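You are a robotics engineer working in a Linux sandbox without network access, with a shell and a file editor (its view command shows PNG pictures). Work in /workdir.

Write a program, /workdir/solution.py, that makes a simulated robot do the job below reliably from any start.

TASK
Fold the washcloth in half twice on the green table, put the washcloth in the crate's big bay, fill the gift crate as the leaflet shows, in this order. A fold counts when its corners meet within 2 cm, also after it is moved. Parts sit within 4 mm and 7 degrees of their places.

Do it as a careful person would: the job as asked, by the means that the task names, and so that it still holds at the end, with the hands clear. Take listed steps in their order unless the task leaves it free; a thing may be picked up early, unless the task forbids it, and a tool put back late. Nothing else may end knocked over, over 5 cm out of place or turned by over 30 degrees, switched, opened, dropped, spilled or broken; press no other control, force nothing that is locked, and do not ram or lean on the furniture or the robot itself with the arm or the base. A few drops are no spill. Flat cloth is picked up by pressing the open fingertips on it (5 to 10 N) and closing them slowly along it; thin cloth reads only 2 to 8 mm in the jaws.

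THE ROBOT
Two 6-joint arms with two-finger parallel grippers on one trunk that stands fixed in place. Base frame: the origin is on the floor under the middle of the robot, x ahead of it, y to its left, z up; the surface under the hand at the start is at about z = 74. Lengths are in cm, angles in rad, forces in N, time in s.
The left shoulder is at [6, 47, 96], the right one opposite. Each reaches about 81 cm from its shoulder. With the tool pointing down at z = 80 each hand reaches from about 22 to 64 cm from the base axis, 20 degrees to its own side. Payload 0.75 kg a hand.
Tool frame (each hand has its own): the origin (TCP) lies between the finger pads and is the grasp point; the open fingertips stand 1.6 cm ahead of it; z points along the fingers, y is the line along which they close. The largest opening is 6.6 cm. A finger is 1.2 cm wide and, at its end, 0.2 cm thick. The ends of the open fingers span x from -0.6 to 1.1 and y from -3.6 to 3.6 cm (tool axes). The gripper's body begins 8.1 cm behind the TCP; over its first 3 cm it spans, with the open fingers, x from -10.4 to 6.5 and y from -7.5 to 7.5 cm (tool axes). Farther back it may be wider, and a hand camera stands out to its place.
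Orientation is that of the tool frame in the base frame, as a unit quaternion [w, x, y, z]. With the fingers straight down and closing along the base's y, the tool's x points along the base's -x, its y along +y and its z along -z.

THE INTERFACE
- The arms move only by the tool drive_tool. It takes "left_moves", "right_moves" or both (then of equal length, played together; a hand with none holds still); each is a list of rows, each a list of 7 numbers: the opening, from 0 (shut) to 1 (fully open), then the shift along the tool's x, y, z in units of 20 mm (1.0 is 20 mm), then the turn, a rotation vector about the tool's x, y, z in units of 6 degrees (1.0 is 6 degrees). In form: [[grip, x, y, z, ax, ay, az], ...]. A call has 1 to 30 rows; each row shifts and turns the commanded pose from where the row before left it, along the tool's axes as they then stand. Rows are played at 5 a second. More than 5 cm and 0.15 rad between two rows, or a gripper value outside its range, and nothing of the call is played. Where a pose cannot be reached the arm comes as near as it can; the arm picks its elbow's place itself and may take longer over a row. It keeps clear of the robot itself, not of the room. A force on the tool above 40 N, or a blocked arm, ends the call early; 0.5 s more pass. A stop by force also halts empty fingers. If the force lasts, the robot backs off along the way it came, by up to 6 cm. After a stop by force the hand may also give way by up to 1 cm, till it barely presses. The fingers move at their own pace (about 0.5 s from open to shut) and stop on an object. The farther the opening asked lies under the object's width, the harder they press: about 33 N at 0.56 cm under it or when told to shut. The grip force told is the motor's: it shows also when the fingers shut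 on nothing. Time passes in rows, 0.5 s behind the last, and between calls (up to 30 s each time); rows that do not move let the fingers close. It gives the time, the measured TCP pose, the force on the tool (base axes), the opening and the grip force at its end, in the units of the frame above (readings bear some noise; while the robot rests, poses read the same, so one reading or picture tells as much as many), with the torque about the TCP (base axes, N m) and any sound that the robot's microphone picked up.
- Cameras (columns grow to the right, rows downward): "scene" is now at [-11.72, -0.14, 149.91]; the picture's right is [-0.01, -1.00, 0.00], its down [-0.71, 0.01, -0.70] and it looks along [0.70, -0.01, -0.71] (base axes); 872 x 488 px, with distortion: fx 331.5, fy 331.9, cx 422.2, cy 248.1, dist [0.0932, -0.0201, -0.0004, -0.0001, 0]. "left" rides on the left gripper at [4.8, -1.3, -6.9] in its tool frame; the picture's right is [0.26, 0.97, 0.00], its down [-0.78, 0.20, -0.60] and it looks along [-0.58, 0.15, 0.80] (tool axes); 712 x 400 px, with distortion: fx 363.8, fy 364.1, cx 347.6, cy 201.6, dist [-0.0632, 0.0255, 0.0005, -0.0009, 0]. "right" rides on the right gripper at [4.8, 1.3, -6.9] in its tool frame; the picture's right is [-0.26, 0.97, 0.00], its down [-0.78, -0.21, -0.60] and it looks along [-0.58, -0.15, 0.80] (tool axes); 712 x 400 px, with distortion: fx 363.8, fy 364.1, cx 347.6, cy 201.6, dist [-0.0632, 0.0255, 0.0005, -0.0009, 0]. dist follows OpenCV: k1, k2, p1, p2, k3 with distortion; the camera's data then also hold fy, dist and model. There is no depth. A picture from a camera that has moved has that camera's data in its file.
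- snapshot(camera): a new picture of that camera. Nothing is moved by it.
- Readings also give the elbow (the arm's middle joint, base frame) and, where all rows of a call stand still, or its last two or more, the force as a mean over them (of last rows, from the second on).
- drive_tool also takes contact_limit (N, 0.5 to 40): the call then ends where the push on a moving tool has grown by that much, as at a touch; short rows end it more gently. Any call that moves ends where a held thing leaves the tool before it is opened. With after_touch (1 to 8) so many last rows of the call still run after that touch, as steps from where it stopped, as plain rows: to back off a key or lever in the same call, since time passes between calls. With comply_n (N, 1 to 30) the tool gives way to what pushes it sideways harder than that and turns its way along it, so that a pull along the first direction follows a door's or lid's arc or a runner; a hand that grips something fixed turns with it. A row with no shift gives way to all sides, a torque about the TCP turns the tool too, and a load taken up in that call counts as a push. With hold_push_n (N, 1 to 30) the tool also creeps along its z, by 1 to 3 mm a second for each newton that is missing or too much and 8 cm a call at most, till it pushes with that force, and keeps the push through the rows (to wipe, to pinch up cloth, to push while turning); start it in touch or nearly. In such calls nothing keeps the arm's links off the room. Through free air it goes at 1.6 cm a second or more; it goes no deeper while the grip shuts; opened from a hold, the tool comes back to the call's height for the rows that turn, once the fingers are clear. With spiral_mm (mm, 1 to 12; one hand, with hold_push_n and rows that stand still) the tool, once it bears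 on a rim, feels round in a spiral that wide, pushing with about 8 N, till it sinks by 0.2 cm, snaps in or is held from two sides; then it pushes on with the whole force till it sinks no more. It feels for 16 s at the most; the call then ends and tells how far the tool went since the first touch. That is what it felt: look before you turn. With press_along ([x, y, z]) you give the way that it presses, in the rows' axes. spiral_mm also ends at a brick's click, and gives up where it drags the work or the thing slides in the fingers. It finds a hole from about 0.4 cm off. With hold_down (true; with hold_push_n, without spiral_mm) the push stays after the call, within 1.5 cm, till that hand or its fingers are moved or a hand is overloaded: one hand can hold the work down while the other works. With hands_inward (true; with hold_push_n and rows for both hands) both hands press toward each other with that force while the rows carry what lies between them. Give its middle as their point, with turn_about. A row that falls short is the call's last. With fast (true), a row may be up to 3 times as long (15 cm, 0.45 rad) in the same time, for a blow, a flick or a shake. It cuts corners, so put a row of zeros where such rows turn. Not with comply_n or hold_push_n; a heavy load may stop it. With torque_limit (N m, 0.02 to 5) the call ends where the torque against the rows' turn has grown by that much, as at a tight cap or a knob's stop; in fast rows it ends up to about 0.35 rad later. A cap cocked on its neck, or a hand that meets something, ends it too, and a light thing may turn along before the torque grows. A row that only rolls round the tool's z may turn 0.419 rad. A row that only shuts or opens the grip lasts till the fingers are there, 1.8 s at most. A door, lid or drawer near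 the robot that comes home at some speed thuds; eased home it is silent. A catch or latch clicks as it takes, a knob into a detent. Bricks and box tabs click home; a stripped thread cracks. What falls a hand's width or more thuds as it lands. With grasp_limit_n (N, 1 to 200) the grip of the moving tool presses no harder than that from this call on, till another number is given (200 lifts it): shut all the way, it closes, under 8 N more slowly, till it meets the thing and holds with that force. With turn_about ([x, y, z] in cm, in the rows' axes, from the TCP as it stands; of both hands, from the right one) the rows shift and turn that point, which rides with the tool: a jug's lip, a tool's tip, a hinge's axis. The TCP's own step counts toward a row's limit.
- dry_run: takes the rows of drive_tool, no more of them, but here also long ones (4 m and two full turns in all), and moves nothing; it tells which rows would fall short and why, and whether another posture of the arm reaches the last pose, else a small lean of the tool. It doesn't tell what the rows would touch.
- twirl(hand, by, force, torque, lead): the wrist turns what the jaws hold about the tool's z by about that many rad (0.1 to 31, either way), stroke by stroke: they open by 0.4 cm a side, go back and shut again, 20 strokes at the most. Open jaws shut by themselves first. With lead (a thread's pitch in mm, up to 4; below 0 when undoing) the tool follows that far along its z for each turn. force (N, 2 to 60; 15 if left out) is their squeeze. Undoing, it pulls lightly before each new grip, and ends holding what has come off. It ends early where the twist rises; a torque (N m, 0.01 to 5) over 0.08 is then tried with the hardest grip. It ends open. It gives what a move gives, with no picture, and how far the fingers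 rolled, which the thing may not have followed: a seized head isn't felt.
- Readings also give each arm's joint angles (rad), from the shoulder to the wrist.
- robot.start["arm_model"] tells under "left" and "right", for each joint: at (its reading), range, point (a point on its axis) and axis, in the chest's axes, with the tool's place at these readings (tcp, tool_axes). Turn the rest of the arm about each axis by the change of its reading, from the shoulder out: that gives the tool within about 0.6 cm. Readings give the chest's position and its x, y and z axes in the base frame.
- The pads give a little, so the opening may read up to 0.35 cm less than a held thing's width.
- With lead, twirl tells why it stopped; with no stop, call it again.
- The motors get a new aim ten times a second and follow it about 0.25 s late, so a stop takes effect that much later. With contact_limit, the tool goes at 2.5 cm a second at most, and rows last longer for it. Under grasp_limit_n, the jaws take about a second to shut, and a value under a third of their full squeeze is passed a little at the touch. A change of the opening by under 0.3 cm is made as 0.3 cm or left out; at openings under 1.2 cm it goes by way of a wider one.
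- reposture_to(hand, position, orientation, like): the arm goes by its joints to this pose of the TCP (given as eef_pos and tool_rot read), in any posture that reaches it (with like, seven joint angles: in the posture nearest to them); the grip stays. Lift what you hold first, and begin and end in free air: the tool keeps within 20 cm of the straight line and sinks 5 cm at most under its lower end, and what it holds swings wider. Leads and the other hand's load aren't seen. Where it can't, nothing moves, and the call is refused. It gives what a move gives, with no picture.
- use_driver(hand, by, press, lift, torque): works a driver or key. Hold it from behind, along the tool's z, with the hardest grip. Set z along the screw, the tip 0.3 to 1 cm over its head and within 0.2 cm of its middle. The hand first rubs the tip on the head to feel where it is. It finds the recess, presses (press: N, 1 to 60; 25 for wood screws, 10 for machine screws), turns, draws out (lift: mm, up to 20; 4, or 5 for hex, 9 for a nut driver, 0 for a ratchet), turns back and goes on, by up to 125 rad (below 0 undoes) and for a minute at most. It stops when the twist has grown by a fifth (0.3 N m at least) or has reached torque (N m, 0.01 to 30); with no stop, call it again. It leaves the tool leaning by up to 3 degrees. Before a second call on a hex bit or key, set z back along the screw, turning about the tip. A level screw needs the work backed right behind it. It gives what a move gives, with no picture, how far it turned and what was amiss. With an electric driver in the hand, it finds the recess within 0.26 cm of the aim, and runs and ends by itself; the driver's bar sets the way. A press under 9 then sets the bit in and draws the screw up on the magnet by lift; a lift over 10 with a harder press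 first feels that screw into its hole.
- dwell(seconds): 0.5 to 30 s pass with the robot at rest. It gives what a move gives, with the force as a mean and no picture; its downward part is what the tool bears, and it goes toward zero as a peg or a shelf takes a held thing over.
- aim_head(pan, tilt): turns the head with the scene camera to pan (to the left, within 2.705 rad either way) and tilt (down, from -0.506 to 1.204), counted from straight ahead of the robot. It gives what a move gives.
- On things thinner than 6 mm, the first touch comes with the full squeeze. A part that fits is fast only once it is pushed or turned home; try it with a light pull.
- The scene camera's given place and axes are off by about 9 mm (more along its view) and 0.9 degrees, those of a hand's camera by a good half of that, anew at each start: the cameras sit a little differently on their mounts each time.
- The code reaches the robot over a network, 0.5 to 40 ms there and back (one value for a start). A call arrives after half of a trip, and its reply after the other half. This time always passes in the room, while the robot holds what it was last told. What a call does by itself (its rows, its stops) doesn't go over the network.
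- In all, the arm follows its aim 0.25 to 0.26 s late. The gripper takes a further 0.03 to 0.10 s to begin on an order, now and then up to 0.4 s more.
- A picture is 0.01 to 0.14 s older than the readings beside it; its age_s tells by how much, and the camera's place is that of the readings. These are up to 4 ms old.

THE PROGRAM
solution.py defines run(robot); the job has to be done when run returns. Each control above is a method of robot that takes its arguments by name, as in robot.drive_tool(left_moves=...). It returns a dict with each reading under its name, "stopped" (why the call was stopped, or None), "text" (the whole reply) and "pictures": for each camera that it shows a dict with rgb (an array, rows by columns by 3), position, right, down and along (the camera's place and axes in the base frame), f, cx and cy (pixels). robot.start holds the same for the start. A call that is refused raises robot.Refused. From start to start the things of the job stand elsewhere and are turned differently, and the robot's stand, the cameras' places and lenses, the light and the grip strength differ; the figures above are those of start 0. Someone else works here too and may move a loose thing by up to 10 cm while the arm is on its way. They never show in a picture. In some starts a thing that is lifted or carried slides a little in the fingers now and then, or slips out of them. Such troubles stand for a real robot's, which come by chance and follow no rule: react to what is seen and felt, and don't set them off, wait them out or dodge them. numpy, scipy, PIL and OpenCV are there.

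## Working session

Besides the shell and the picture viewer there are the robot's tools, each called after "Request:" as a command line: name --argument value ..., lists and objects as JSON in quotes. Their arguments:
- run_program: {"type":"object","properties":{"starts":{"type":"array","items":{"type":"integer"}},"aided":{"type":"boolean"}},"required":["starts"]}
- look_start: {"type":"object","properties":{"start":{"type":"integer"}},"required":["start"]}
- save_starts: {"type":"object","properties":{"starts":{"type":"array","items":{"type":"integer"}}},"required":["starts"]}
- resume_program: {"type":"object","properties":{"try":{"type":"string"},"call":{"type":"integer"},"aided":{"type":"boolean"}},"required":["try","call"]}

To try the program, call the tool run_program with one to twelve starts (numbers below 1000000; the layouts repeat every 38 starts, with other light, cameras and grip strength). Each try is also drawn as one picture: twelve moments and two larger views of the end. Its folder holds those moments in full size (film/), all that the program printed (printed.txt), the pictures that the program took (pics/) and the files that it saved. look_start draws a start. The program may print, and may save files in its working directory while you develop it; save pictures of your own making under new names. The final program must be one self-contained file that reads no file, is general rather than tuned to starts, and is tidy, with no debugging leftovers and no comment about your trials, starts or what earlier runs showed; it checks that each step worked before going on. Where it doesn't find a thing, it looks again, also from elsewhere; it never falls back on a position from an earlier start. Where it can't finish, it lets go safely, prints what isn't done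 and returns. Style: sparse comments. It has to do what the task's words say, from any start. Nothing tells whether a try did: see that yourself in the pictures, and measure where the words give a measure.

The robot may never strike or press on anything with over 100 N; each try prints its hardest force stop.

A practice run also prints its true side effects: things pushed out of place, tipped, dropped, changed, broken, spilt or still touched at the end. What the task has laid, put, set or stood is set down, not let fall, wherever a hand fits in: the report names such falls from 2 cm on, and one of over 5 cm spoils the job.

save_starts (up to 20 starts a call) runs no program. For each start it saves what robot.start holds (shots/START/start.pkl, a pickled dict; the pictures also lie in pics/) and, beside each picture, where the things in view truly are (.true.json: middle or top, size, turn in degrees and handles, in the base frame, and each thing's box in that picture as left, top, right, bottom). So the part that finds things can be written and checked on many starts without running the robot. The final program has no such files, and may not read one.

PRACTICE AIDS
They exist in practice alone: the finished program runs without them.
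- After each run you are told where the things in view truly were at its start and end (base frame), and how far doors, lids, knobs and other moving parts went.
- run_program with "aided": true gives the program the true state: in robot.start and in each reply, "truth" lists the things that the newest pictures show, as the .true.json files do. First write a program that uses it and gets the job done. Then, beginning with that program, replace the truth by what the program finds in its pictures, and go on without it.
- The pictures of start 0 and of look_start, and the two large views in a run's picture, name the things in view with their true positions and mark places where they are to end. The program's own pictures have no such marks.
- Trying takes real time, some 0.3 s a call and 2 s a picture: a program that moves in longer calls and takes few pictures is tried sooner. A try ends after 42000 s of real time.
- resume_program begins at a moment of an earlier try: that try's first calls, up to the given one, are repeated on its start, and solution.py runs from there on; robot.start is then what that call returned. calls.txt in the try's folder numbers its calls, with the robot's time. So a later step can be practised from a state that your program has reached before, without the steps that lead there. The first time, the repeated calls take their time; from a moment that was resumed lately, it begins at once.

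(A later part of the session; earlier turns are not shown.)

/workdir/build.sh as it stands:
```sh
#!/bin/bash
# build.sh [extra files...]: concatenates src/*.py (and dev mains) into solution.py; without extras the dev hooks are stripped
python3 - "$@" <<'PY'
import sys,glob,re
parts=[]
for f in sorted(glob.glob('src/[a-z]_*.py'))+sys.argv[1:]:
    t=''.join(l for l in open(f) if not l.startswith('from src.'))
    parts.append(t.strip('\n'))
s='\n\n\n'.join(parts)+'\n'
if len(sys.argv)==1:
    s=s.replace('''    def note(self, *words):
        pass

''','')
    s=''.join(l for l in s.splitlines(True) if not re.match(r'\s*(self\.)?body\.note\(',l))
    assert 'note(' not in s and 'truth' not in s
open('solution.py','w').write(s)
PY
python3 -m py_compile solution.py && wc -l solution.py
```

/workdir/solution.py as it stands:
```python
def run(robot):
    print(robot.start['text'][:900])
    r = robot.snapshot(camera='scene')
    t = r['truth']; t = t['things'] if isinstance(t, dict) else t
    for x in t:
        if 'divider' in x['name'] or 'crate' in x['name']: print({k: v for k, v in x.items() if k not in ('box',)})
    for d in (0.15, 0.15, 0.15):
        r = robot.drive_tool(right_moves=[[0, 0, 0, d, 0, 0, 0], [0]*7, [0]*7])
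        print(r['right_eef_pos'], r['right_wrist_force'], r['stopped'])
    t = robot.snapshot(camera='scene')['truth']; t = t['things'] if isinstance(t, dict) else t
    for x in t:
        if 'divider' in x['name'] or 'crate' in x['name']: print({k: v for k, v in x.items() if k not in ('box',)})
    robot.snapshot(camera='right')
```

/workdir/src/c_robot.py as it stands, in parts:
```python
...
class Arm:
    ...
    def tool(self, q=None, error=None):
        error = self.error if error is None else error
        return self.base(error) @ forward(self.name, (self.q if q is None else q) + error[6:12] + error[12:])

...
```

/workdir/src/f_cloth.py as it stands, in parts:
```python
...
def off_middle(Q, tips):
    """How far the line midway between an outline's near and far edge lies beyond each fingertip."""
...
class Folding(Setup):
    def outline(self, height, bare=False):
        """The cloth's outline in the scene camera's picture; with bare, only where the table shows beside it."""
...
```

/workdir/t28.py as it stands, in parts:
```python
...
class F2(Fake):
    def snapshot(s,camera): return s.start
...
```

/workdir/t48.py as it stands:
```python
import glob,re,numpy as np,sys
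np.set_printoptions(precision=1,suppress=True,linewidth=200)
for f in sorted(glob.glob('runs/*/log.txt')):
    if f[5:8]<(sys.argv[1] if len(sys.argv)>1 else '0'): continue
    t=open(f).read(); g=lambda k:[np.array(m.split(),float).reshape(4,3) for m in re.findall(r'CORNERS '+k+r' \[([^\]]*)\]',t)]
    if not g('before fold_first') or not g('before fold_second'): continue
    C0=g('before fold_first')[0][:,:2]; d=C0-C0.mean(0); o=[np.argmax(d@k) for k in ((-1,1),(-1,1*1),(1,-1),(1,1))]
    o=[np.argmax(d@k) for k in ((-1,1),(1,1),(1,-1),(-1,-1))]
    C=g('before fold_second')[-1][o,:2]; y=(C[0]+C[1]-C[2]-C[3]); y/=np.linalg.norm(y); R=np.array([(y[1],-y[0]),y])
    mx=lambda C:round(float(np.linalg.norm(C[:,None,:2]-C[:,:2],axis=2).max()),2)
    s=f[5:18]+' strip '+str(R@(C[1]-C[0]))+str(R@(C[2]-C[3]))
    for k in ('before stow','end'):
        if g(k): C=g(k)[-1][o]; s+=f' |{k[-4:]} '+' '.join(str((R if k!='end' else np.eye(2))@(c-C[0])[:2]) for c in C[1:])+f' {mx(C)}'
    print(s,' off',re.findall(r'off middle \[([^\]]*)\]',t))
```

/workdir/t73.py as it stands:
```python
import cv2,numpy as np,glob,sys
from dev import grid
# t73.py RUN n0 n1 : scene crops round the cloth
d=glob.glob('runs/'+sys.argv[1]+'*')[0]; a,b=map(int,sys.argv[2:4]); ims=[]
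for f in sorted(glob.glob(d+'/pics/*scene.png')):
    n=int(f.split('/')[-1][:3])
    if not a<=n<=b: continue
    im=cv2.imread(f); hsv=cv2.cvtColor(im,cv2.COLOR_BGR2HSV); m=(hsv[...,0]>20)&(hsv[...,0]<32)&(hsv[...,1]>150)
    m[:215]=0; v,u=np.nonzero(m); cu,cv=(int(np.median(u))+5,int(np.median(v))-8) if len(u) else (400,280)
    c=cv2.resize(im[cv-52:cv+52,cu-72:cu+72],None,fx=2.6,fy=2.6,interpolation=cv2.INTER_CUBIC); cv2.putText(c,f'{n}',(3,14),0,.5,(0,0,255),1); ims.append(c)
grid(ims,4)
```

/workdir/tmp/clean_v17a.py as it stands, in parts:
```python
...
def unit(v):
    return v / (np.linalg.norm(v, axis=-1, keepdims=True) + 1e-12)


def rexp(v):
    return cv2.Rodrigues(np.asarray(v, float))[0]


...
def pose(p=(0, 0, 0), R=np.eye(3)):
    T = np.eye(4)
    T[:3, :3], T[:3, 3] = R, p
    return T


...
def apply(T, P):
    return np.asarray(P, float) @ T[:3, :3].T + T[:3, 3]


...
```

```bash
cd /workdir
cat > m46.py <<'EOF'
def cloth(robot):
    t=robot.snapshot(camera='scene')['truth']; t=t['things'] if isinstance(t,dict) else t
    return [np.array(x['own_corners']) for x in t if x['name']=='washcloth'][0]
def run(robot):
    np.set_printoptions(precision=2,suppress=True)
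    job=Job(robot); C=cloth(robot); print(C)
    tips=np.array([apply(a.tool(),1.6*Z) for a in job.arms]); print('tips',tips,[a.width for a in job.arms])
    O=job.outline(0.3,bare=True); d=unit(C[2]+C[3]-C[0]-C[1]); T=pose((*C.mean(0)[:2],TABLE),rexp(Z*np.arctan2(d[1],d[0])))
    print('true',apply(inv(T),C),apply(inv(T),tips)); Q=apply(inv(T),O)
    print('off',off_middle(Q,apply(inv(T),tips)))
    for y in np.arange(-13.,14,2):
        x=Q[np.abs(Q[:,1]-y)<.5,0]; print(y,np.round(np.median(x[x<-4]),2) if (x<-4).any() else None,np.round(np.median(x[x>4]),2) if (x>4).any() else None)
EOF
./build.sh m46.py
```

```text
2358 solution.py
```

Request:
resume_program --try "103_start558186" --call 38 --aided true

```text
start 558186: the program ran to its end; ended at 60 s after 2 calls; force stops 0; side effects: face cloth is still touched; picture: runs/106_start558186/film.png
truly, at the start (base frame, cm): washcloth middle [50.5, -4.3, 74.4], its own corners [[34.8, 9.6, 74.3], [36.4, -19.7, 74.3], [65.6, -18.0, 74.4], [64.6, 11.0, 74.3]], 99% lying open; green table top [65.5, -13.0, 74.0], turned -90.0 degrees; crate's big bay top [38.3, -33.3, 74.6], turned -90.0 degrees; long divider middle [44.8, 26.4, 76.5], turned -66.0 degrees; short divider middle [39.4, 27.5, 76.5], turned -66.0 degrees; short divider middle [35.3, 25.6, 76.5], turned -66.0 degrees; gift card middle [41.6, 17.1, 77.2], turned -66.0 degrees; bath oil bottle middle [69.8, -46.2, 78.9], turned -117.0 degrees; bath foam bottle middle [53.4, -24.4, 78.9], turned -78.0 degrees; bath salt jar middle [74.1, -35.9, 77.7], turned 129.0 degrees; body scrub jar middle [54.3, -49.1, 77.7], turned -89.0 degrees; body butter jar middle [64.6, -26.0, 77.2], turned -66.0 degrees; clay mask jar middle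 [62.9, -36.8, 77.2], turned -95.0 degrees; gift crate middle [38.0, -40.0, 76.6], turned -90.0 degrees; divider rack middle [40.7, 24.5, 74.7], turned -66.0 degrees
truly, at the end (base frame, cm): washcloth middle [50.3, -4.5, 75.3], its own corners [[36.8, 8.6, 74.3], [39.9, -20.9, 74.3], [63.0, -17.6, 74.4], [61.1, 11.8, 74.3]], 83% lying open; green table top [65.5, -13.0, 74.0], turned -90.0 degrees; crate's big bay top [38.3, -33.3, 74.6], turned -90.0 degrees; long divider middle [44.8, 26.4, 76.5], turned -66.0 degrees; short divider middle [39.4, 27.5, 76.5], turned -66.0 degrees; short divider middle [35.3, 25.6, 76.5], turned -66.0 degrees; gift card middle [41.6, 17.1, 77.2], turned -66.0 degrees; bath oil bottle middle [69.8, -46.2, 78.9], turned -117.0 degrees; bath foam bottle middle [53.4, -24.4, 78.9], turned -78.0 degrees; bath salt jar middle [74.1, -35.9, 77.7], turned 129.0 degrees; body scrub jar middle [54.3, -49.1, 77.7], turned -89.0 degrees; body butter jar middle [64.6, -26.0, 77.2], turned -66.0 degrees; clay mask jar middle [62.9, -36.8, 77.2], turned -95.0 degrees; divider rack middle [40.7, 24.5, 74.7], turned -66.0 degrees; gift crate middle [38.0, -40.0, 76.6], turned -90.0 degrees; gift leaflet middle [82.0, -8.3, 87.3], turned -88.0 degrees
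[[ 36.8   8.6  74.3]
 [ 39.9 -20.9  74.3]
 [ 63.  -17.6  74.4]
 [ 61.1  11.8  74.3]]
tips [[ 50.09   5.71  77.35]
 [ 51.21 -14.91  77.89]] [0.35, 0.38]
true [[-11.49  14.82   0.3 ]
 [-12.43 -14.82   0.3 ]
 [ 10.9  -14.69   0.4 ]
 [ 13.02  14.69   0.3 ]] [[  1.28  10.16   3.35]
 [ -0.41 -10.43   3.89]]
off [-1.86 -0.99]
-13.0 -13.2 None
-11.0 -13.14 10.23
-9.0 -13.21 10.69
-7.0 -13.35 10.83
-5.0 -13.32 11.21
-3.0 -13.3 11.17
-1.0 -13.41 11.17
1.0 -13.36 11.3
3.0 -13.24 11.5
5.0 -13.1 11.75
7.0 -12.77 11.51
9.0 -12.8 11.49
11.0 -12.52 None
13.0 -12.26 None
```

```bash
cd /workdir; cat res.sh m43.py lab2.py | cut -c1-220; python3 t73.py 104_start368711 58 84
```

```text
#!/bin/bash
# res.sh RUN tag : embeds a checkpoint in tmp/res.py
python3 - $1 $2 <<'PY'
import sys,glob,base64,re
d=sorted(glob.glob('runs/'+sys.argv[1]+'*'))[0]
n=re.findall(r'CHECKPOINT '+sys.argv[2]+r' call (\d+)',open(d+'/log.txt').read())[-1]
b=base64.b64encode(open(f'{d}/cp_{sys.argv[2]}.pkl','rb').read()).decode()
open('tmp/res.py','w').write(f'''BLOB = "{b}"
def resumed(robot, cls):
    import base64
    job = cls.__new__(cls); keep = robot.start
    if 'left_joint angles' not in keep: robot.start = robot.dwell(seconds=0.5)
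    job.__init__(robot); restore(job, base64.b64decode(BLOB), {n} + robot.n)
    return job
''')
print('resume',d,'call',n)
PY
@guarded
def run(robot):
    job=resumed(robot,Job); Setup.fresh=False
    do_steps(job,first=3,last=4)
def rel(job,tag,T=None,look=True):
    if look: job.world.look()
    t=job.body.robot.truth.get('washcloth',[{}])[0]; C=np.array(t.get('own_corners',np.zeros((4,3))))
    C=apply(inv(job.world.place('crate') if T is None else T),C); D=C[:,None]-C
    C=C[np.argsort(C[:,2])] if tag.startswith('!') else C
    note('REL',tag,C[0],'top',C[1]-C[0],'3rd',C[2]-C[0],'2nd',C[3]-C[0],'xy',np.linalg.norm(D[...,:2],axis=2).max(),'3d',np.linalg.norm(D,axis=2).max(),'w',job.right.width)
    return C
def fold2(self,outline,pts,dx=0.4):
    arm = self.right
    T, Q = squared(outline)
    row = Q[:, 0].max() - 6.7
    (right, _), (_, left), middle = ends(Q, row), ends(Q, row - 3, 2.5), np.mean(ends(Q, row + 4))
    pinch, lean, drawn = self.second_plan(T, row, right, middle)
    if self.pinch({arm: pinch}, outline, 5.4, 0.9, 7, 0.53) and not self.sweep({arm: fold_way(drawn, row, right, middle, lean)[:1]}):
        T = T @ followed(Q, apply(inv(T), self.outline(outline[0, 2] - TABLE, bare=True)))
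        stop = 2 * middle - right - 4.65
        note('frame',row,right,middle,left,stop); rel(self,'start',T,False)
        for dy,h,roll,look in pts:
            self.sweep({arm:[edge_pose(T,row+dx,stop+dy,h,roll,lean)]})
            if look:
                Q = apply(inv(T), self.outline(1.2, bare=True))
                crease, end = ends(Q[Q[:, 1] < middle + 4], row + 0.5, 2)[0], ends(Q, row - 3, 2.5)[1]
                note('crease',(dy,h),crease-middle,end-left,'net',crease-middle-end+left); rel(self,'at',T,False)
    self.release(arm, 5.0, 1); rel(self,'released',T)
    self.park(); Q=apply(inv(T),self.outline(1.2,bare=True)); rel(self,'parked',T,False)
    note('crease after',ends(Q,row+.5,2),ends(Q,row-3,2.5),ends(Q,row+4,1.5))
def stow2(self, outline, pts, side=-0.6, wide=6.4):
    arm, world = self.right, self.world
    T, Q = squared(outline); crate=world.place('crate'); lean=5
    pinch = crease_pinch(T, 0, ends(Q, 0)[0], lean)
    rel(self,'before',None,False)
    if not self.pinch({arm: pinch}, outline, 6.5, 1.6, 7, 0.7): return note('missed')
    rel(self,'pinched')
    for x,y,h,roll in pts:
        self.sweep({arm:[edge_pose(crate,x,y,h,roll,lean)]}); rel(self,f'y{y} h{h}')
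    self.release(arm, wide, side); rel(self,'released')
def square(self, ys, x=2.5, h=0.9, lean=-15):
    arm, crate = self.right, self.world.place('crate')
    P=lambda y,h,l=lean: crate@tip_pose(vec(x,y,h),facing(90,l))
    arm.opening=5.5
    self.travel({arm:P(ys[0]+1,7.5)}); self.body.settle({arm:P(ys[0]+1,7.5)},.2)
    self.sweep({arm:[P(ys[0],4),P(ys[0],h)]},.8); rel(self,'down')
    for y in ys[1:]:
        self.sweep({arm:[P(y,h)]},.4); rel(self,f'push {y}')
    self.sweep({arm:[P(ys[-1]-1,h+.3),P(ys[-1]-1,8)]},1); rel(self,'up')
    self.park(); rel(self,'end')
def stow3(self, outline, opening=6.5, bunch=1.6, heights=(.6,.8), rolls=(8,12), push=7, end_roll=8, ys=(6.4,)):
    arm, world = self.right, self.world
    T, Q = squared(outline); crate=world.place('crate'); lean=5
    pinch = edge_pinch(T, 0, ends(Q, 0)[0], lean, opening, bunch, heights, rolls)
    rel(self,'before',None,False)
    if not self.pinch({arm: pinch}, outline, opening, bunch, push, 0.7): return note('missed')
    rel(self,'pinched')
    P=lambda y,h,roll:edge_pose(crate,1.4,y,h,roll,lean)
    self.sweep({arm:[P(22,7.3,10),P(14.1,7.3,5),P(11,5.6,5)]})
    note('lag',ends(apply(inv(crate), self.outline(5.2)), 7, 3)[1]); rel(self,'rim',None,False)
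    self.sweep({arm:[P(8.5,4.3,5)]},1.0)
    for y in ys: self.sweep({arm:[P(y,1.9,end_roll)]},1.0); rel(self,f'y{y}')
    self.release(arm, 6.4, -1); rel(self,'released')
def stow4(self, pts, x=1.0, pinch_rolls=(12,28)):
    arm, world = self.right, self.world
    outline=self.outline(1.3); T, Q = squared(outline); crate=world.place('crate'); lean=5
    pinch = edge_pinch(T, 0, ends(Q, 0)[0], lean, 6.5, 1.6, (.6,.4), pinch_rolls)
    rel(self,'before',None,False)
    if not self.pinch({arm: pinch}, outline, 6.5, 1.6, 7, 0.7): return note('missed')
    rel(self,'pinched')
    for y,h,roll in pts:
        U=edge_pose(crate,x,y,h,roll,lean); note('fits',self.fits(arm,[U],1.5),arm.joints(U))
        self.sweep({arm:[U]},1.2); rel(self,f'y{y} h{h} r{roll}')
    self.release(arm, 6.4, -1); rel(self,'released')
```

View /workdir/tmp/m.png

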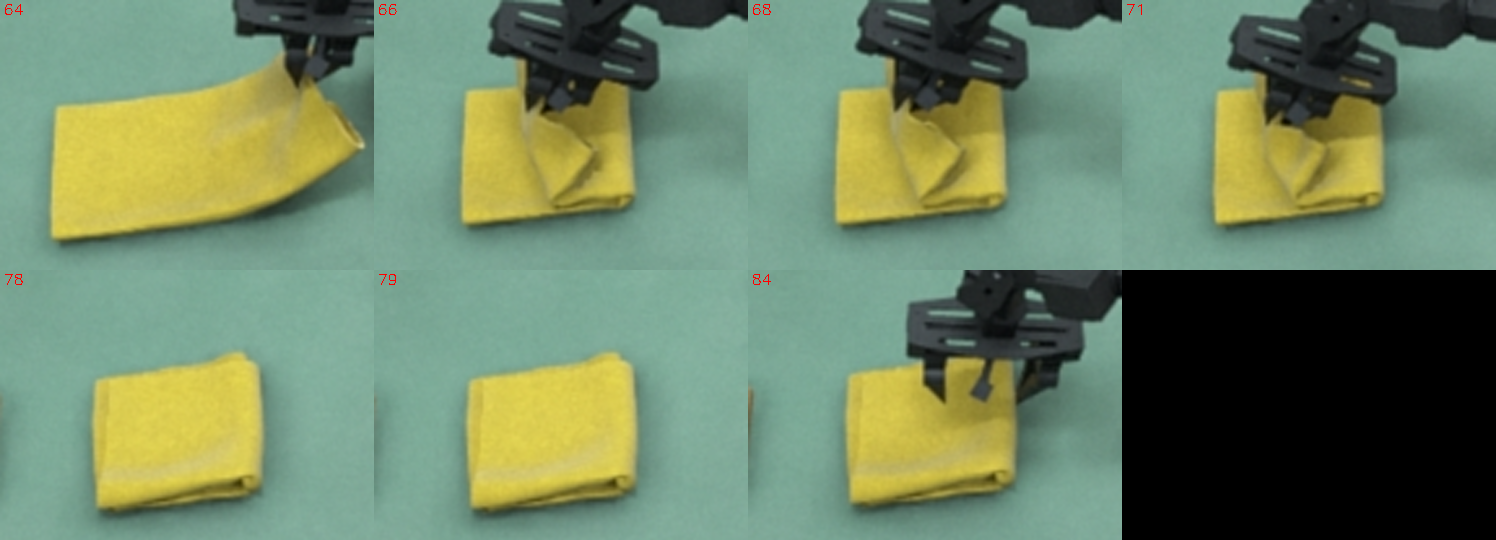

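```bash
cd /workdir && ls && wc -l src/*.py
```

```text
__pycache__
build.sh
build0.sh
cl.py
cl2.py
dev.py
ed.py
full.py
hp.py
kin.py
kit.py
lab2.py
lg.sh
lib0.py
lint.py
m1.py
m10.py
m11.py
m12.py
m13.py
m14.py
m15.py
m16.py
m17.py
m18.py
m19.py
m2.py
m20.py
m21.py
m22.py
m23.py
m24.py
m25.py
m26.py
m27.py
m28.py
m29.py
m3.py
m30.py
m31.py
m32.py
m33.py
m34.py
m35.py
m36.py
m37.py
m38.py
m39.py
m4.py
m40.py
m41.py
m42.py
m43.py
m44.py
m44.tmpl
m45.py
m46.py
m5.py
m6.py
m7.py
m8.py
m9.py
m_cal.py
m_fr.py
mk.sh
mk3.sh
mk44.sh
off.py
pics
pics.py
pinchlab.py
rect.py
res.sh
runs
sheet.py
shots
solution.py
spy.py
src
start0
t1.py
t10.py
t11.py
t12.py
t13.py
t14.py
t15.py
t16.py
t17.py
t18.py
t19.py
t2.py
t20.py
t21.py
t22.py
t23.py
t24.py
t25.py
t26.py
t27.py
t28.py
t29.py
t3.py
t30.py
t31.py
t32.py
t33.py
t34.py
t35.py
t36.py
t37.py
t38.py
t39.py
t4.py
t40.py
t41.py
t42.py
t43.py
t44.py
t45.py
t46.py
t47.py
t48.py
t49.py
t5.py
t50.py
t51.py
t52.py
t53.py
t54.py
t55.py
t56.py
t57.py
t58.py
t59.py
t6.py
t60.py
t61.py
t62.py
t63.py
t64.py
t65.py
t66.py
t67.py
t68.py
t69.py
t7.py
t70.py
t71.py
t72.py
t73.py
t8.py
t9.py
tmp
truth.py
    72 src/a_base.py
   322 src/b_vision.py
   295 src/c_robot.py
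   317 src/d_world.py
   182 src/e_setup.py
   384 src/f_cloth.py
   469 src/g_plates.py
   261 src/h_jars.py
    50 src/i_job.py
  2352 total
```

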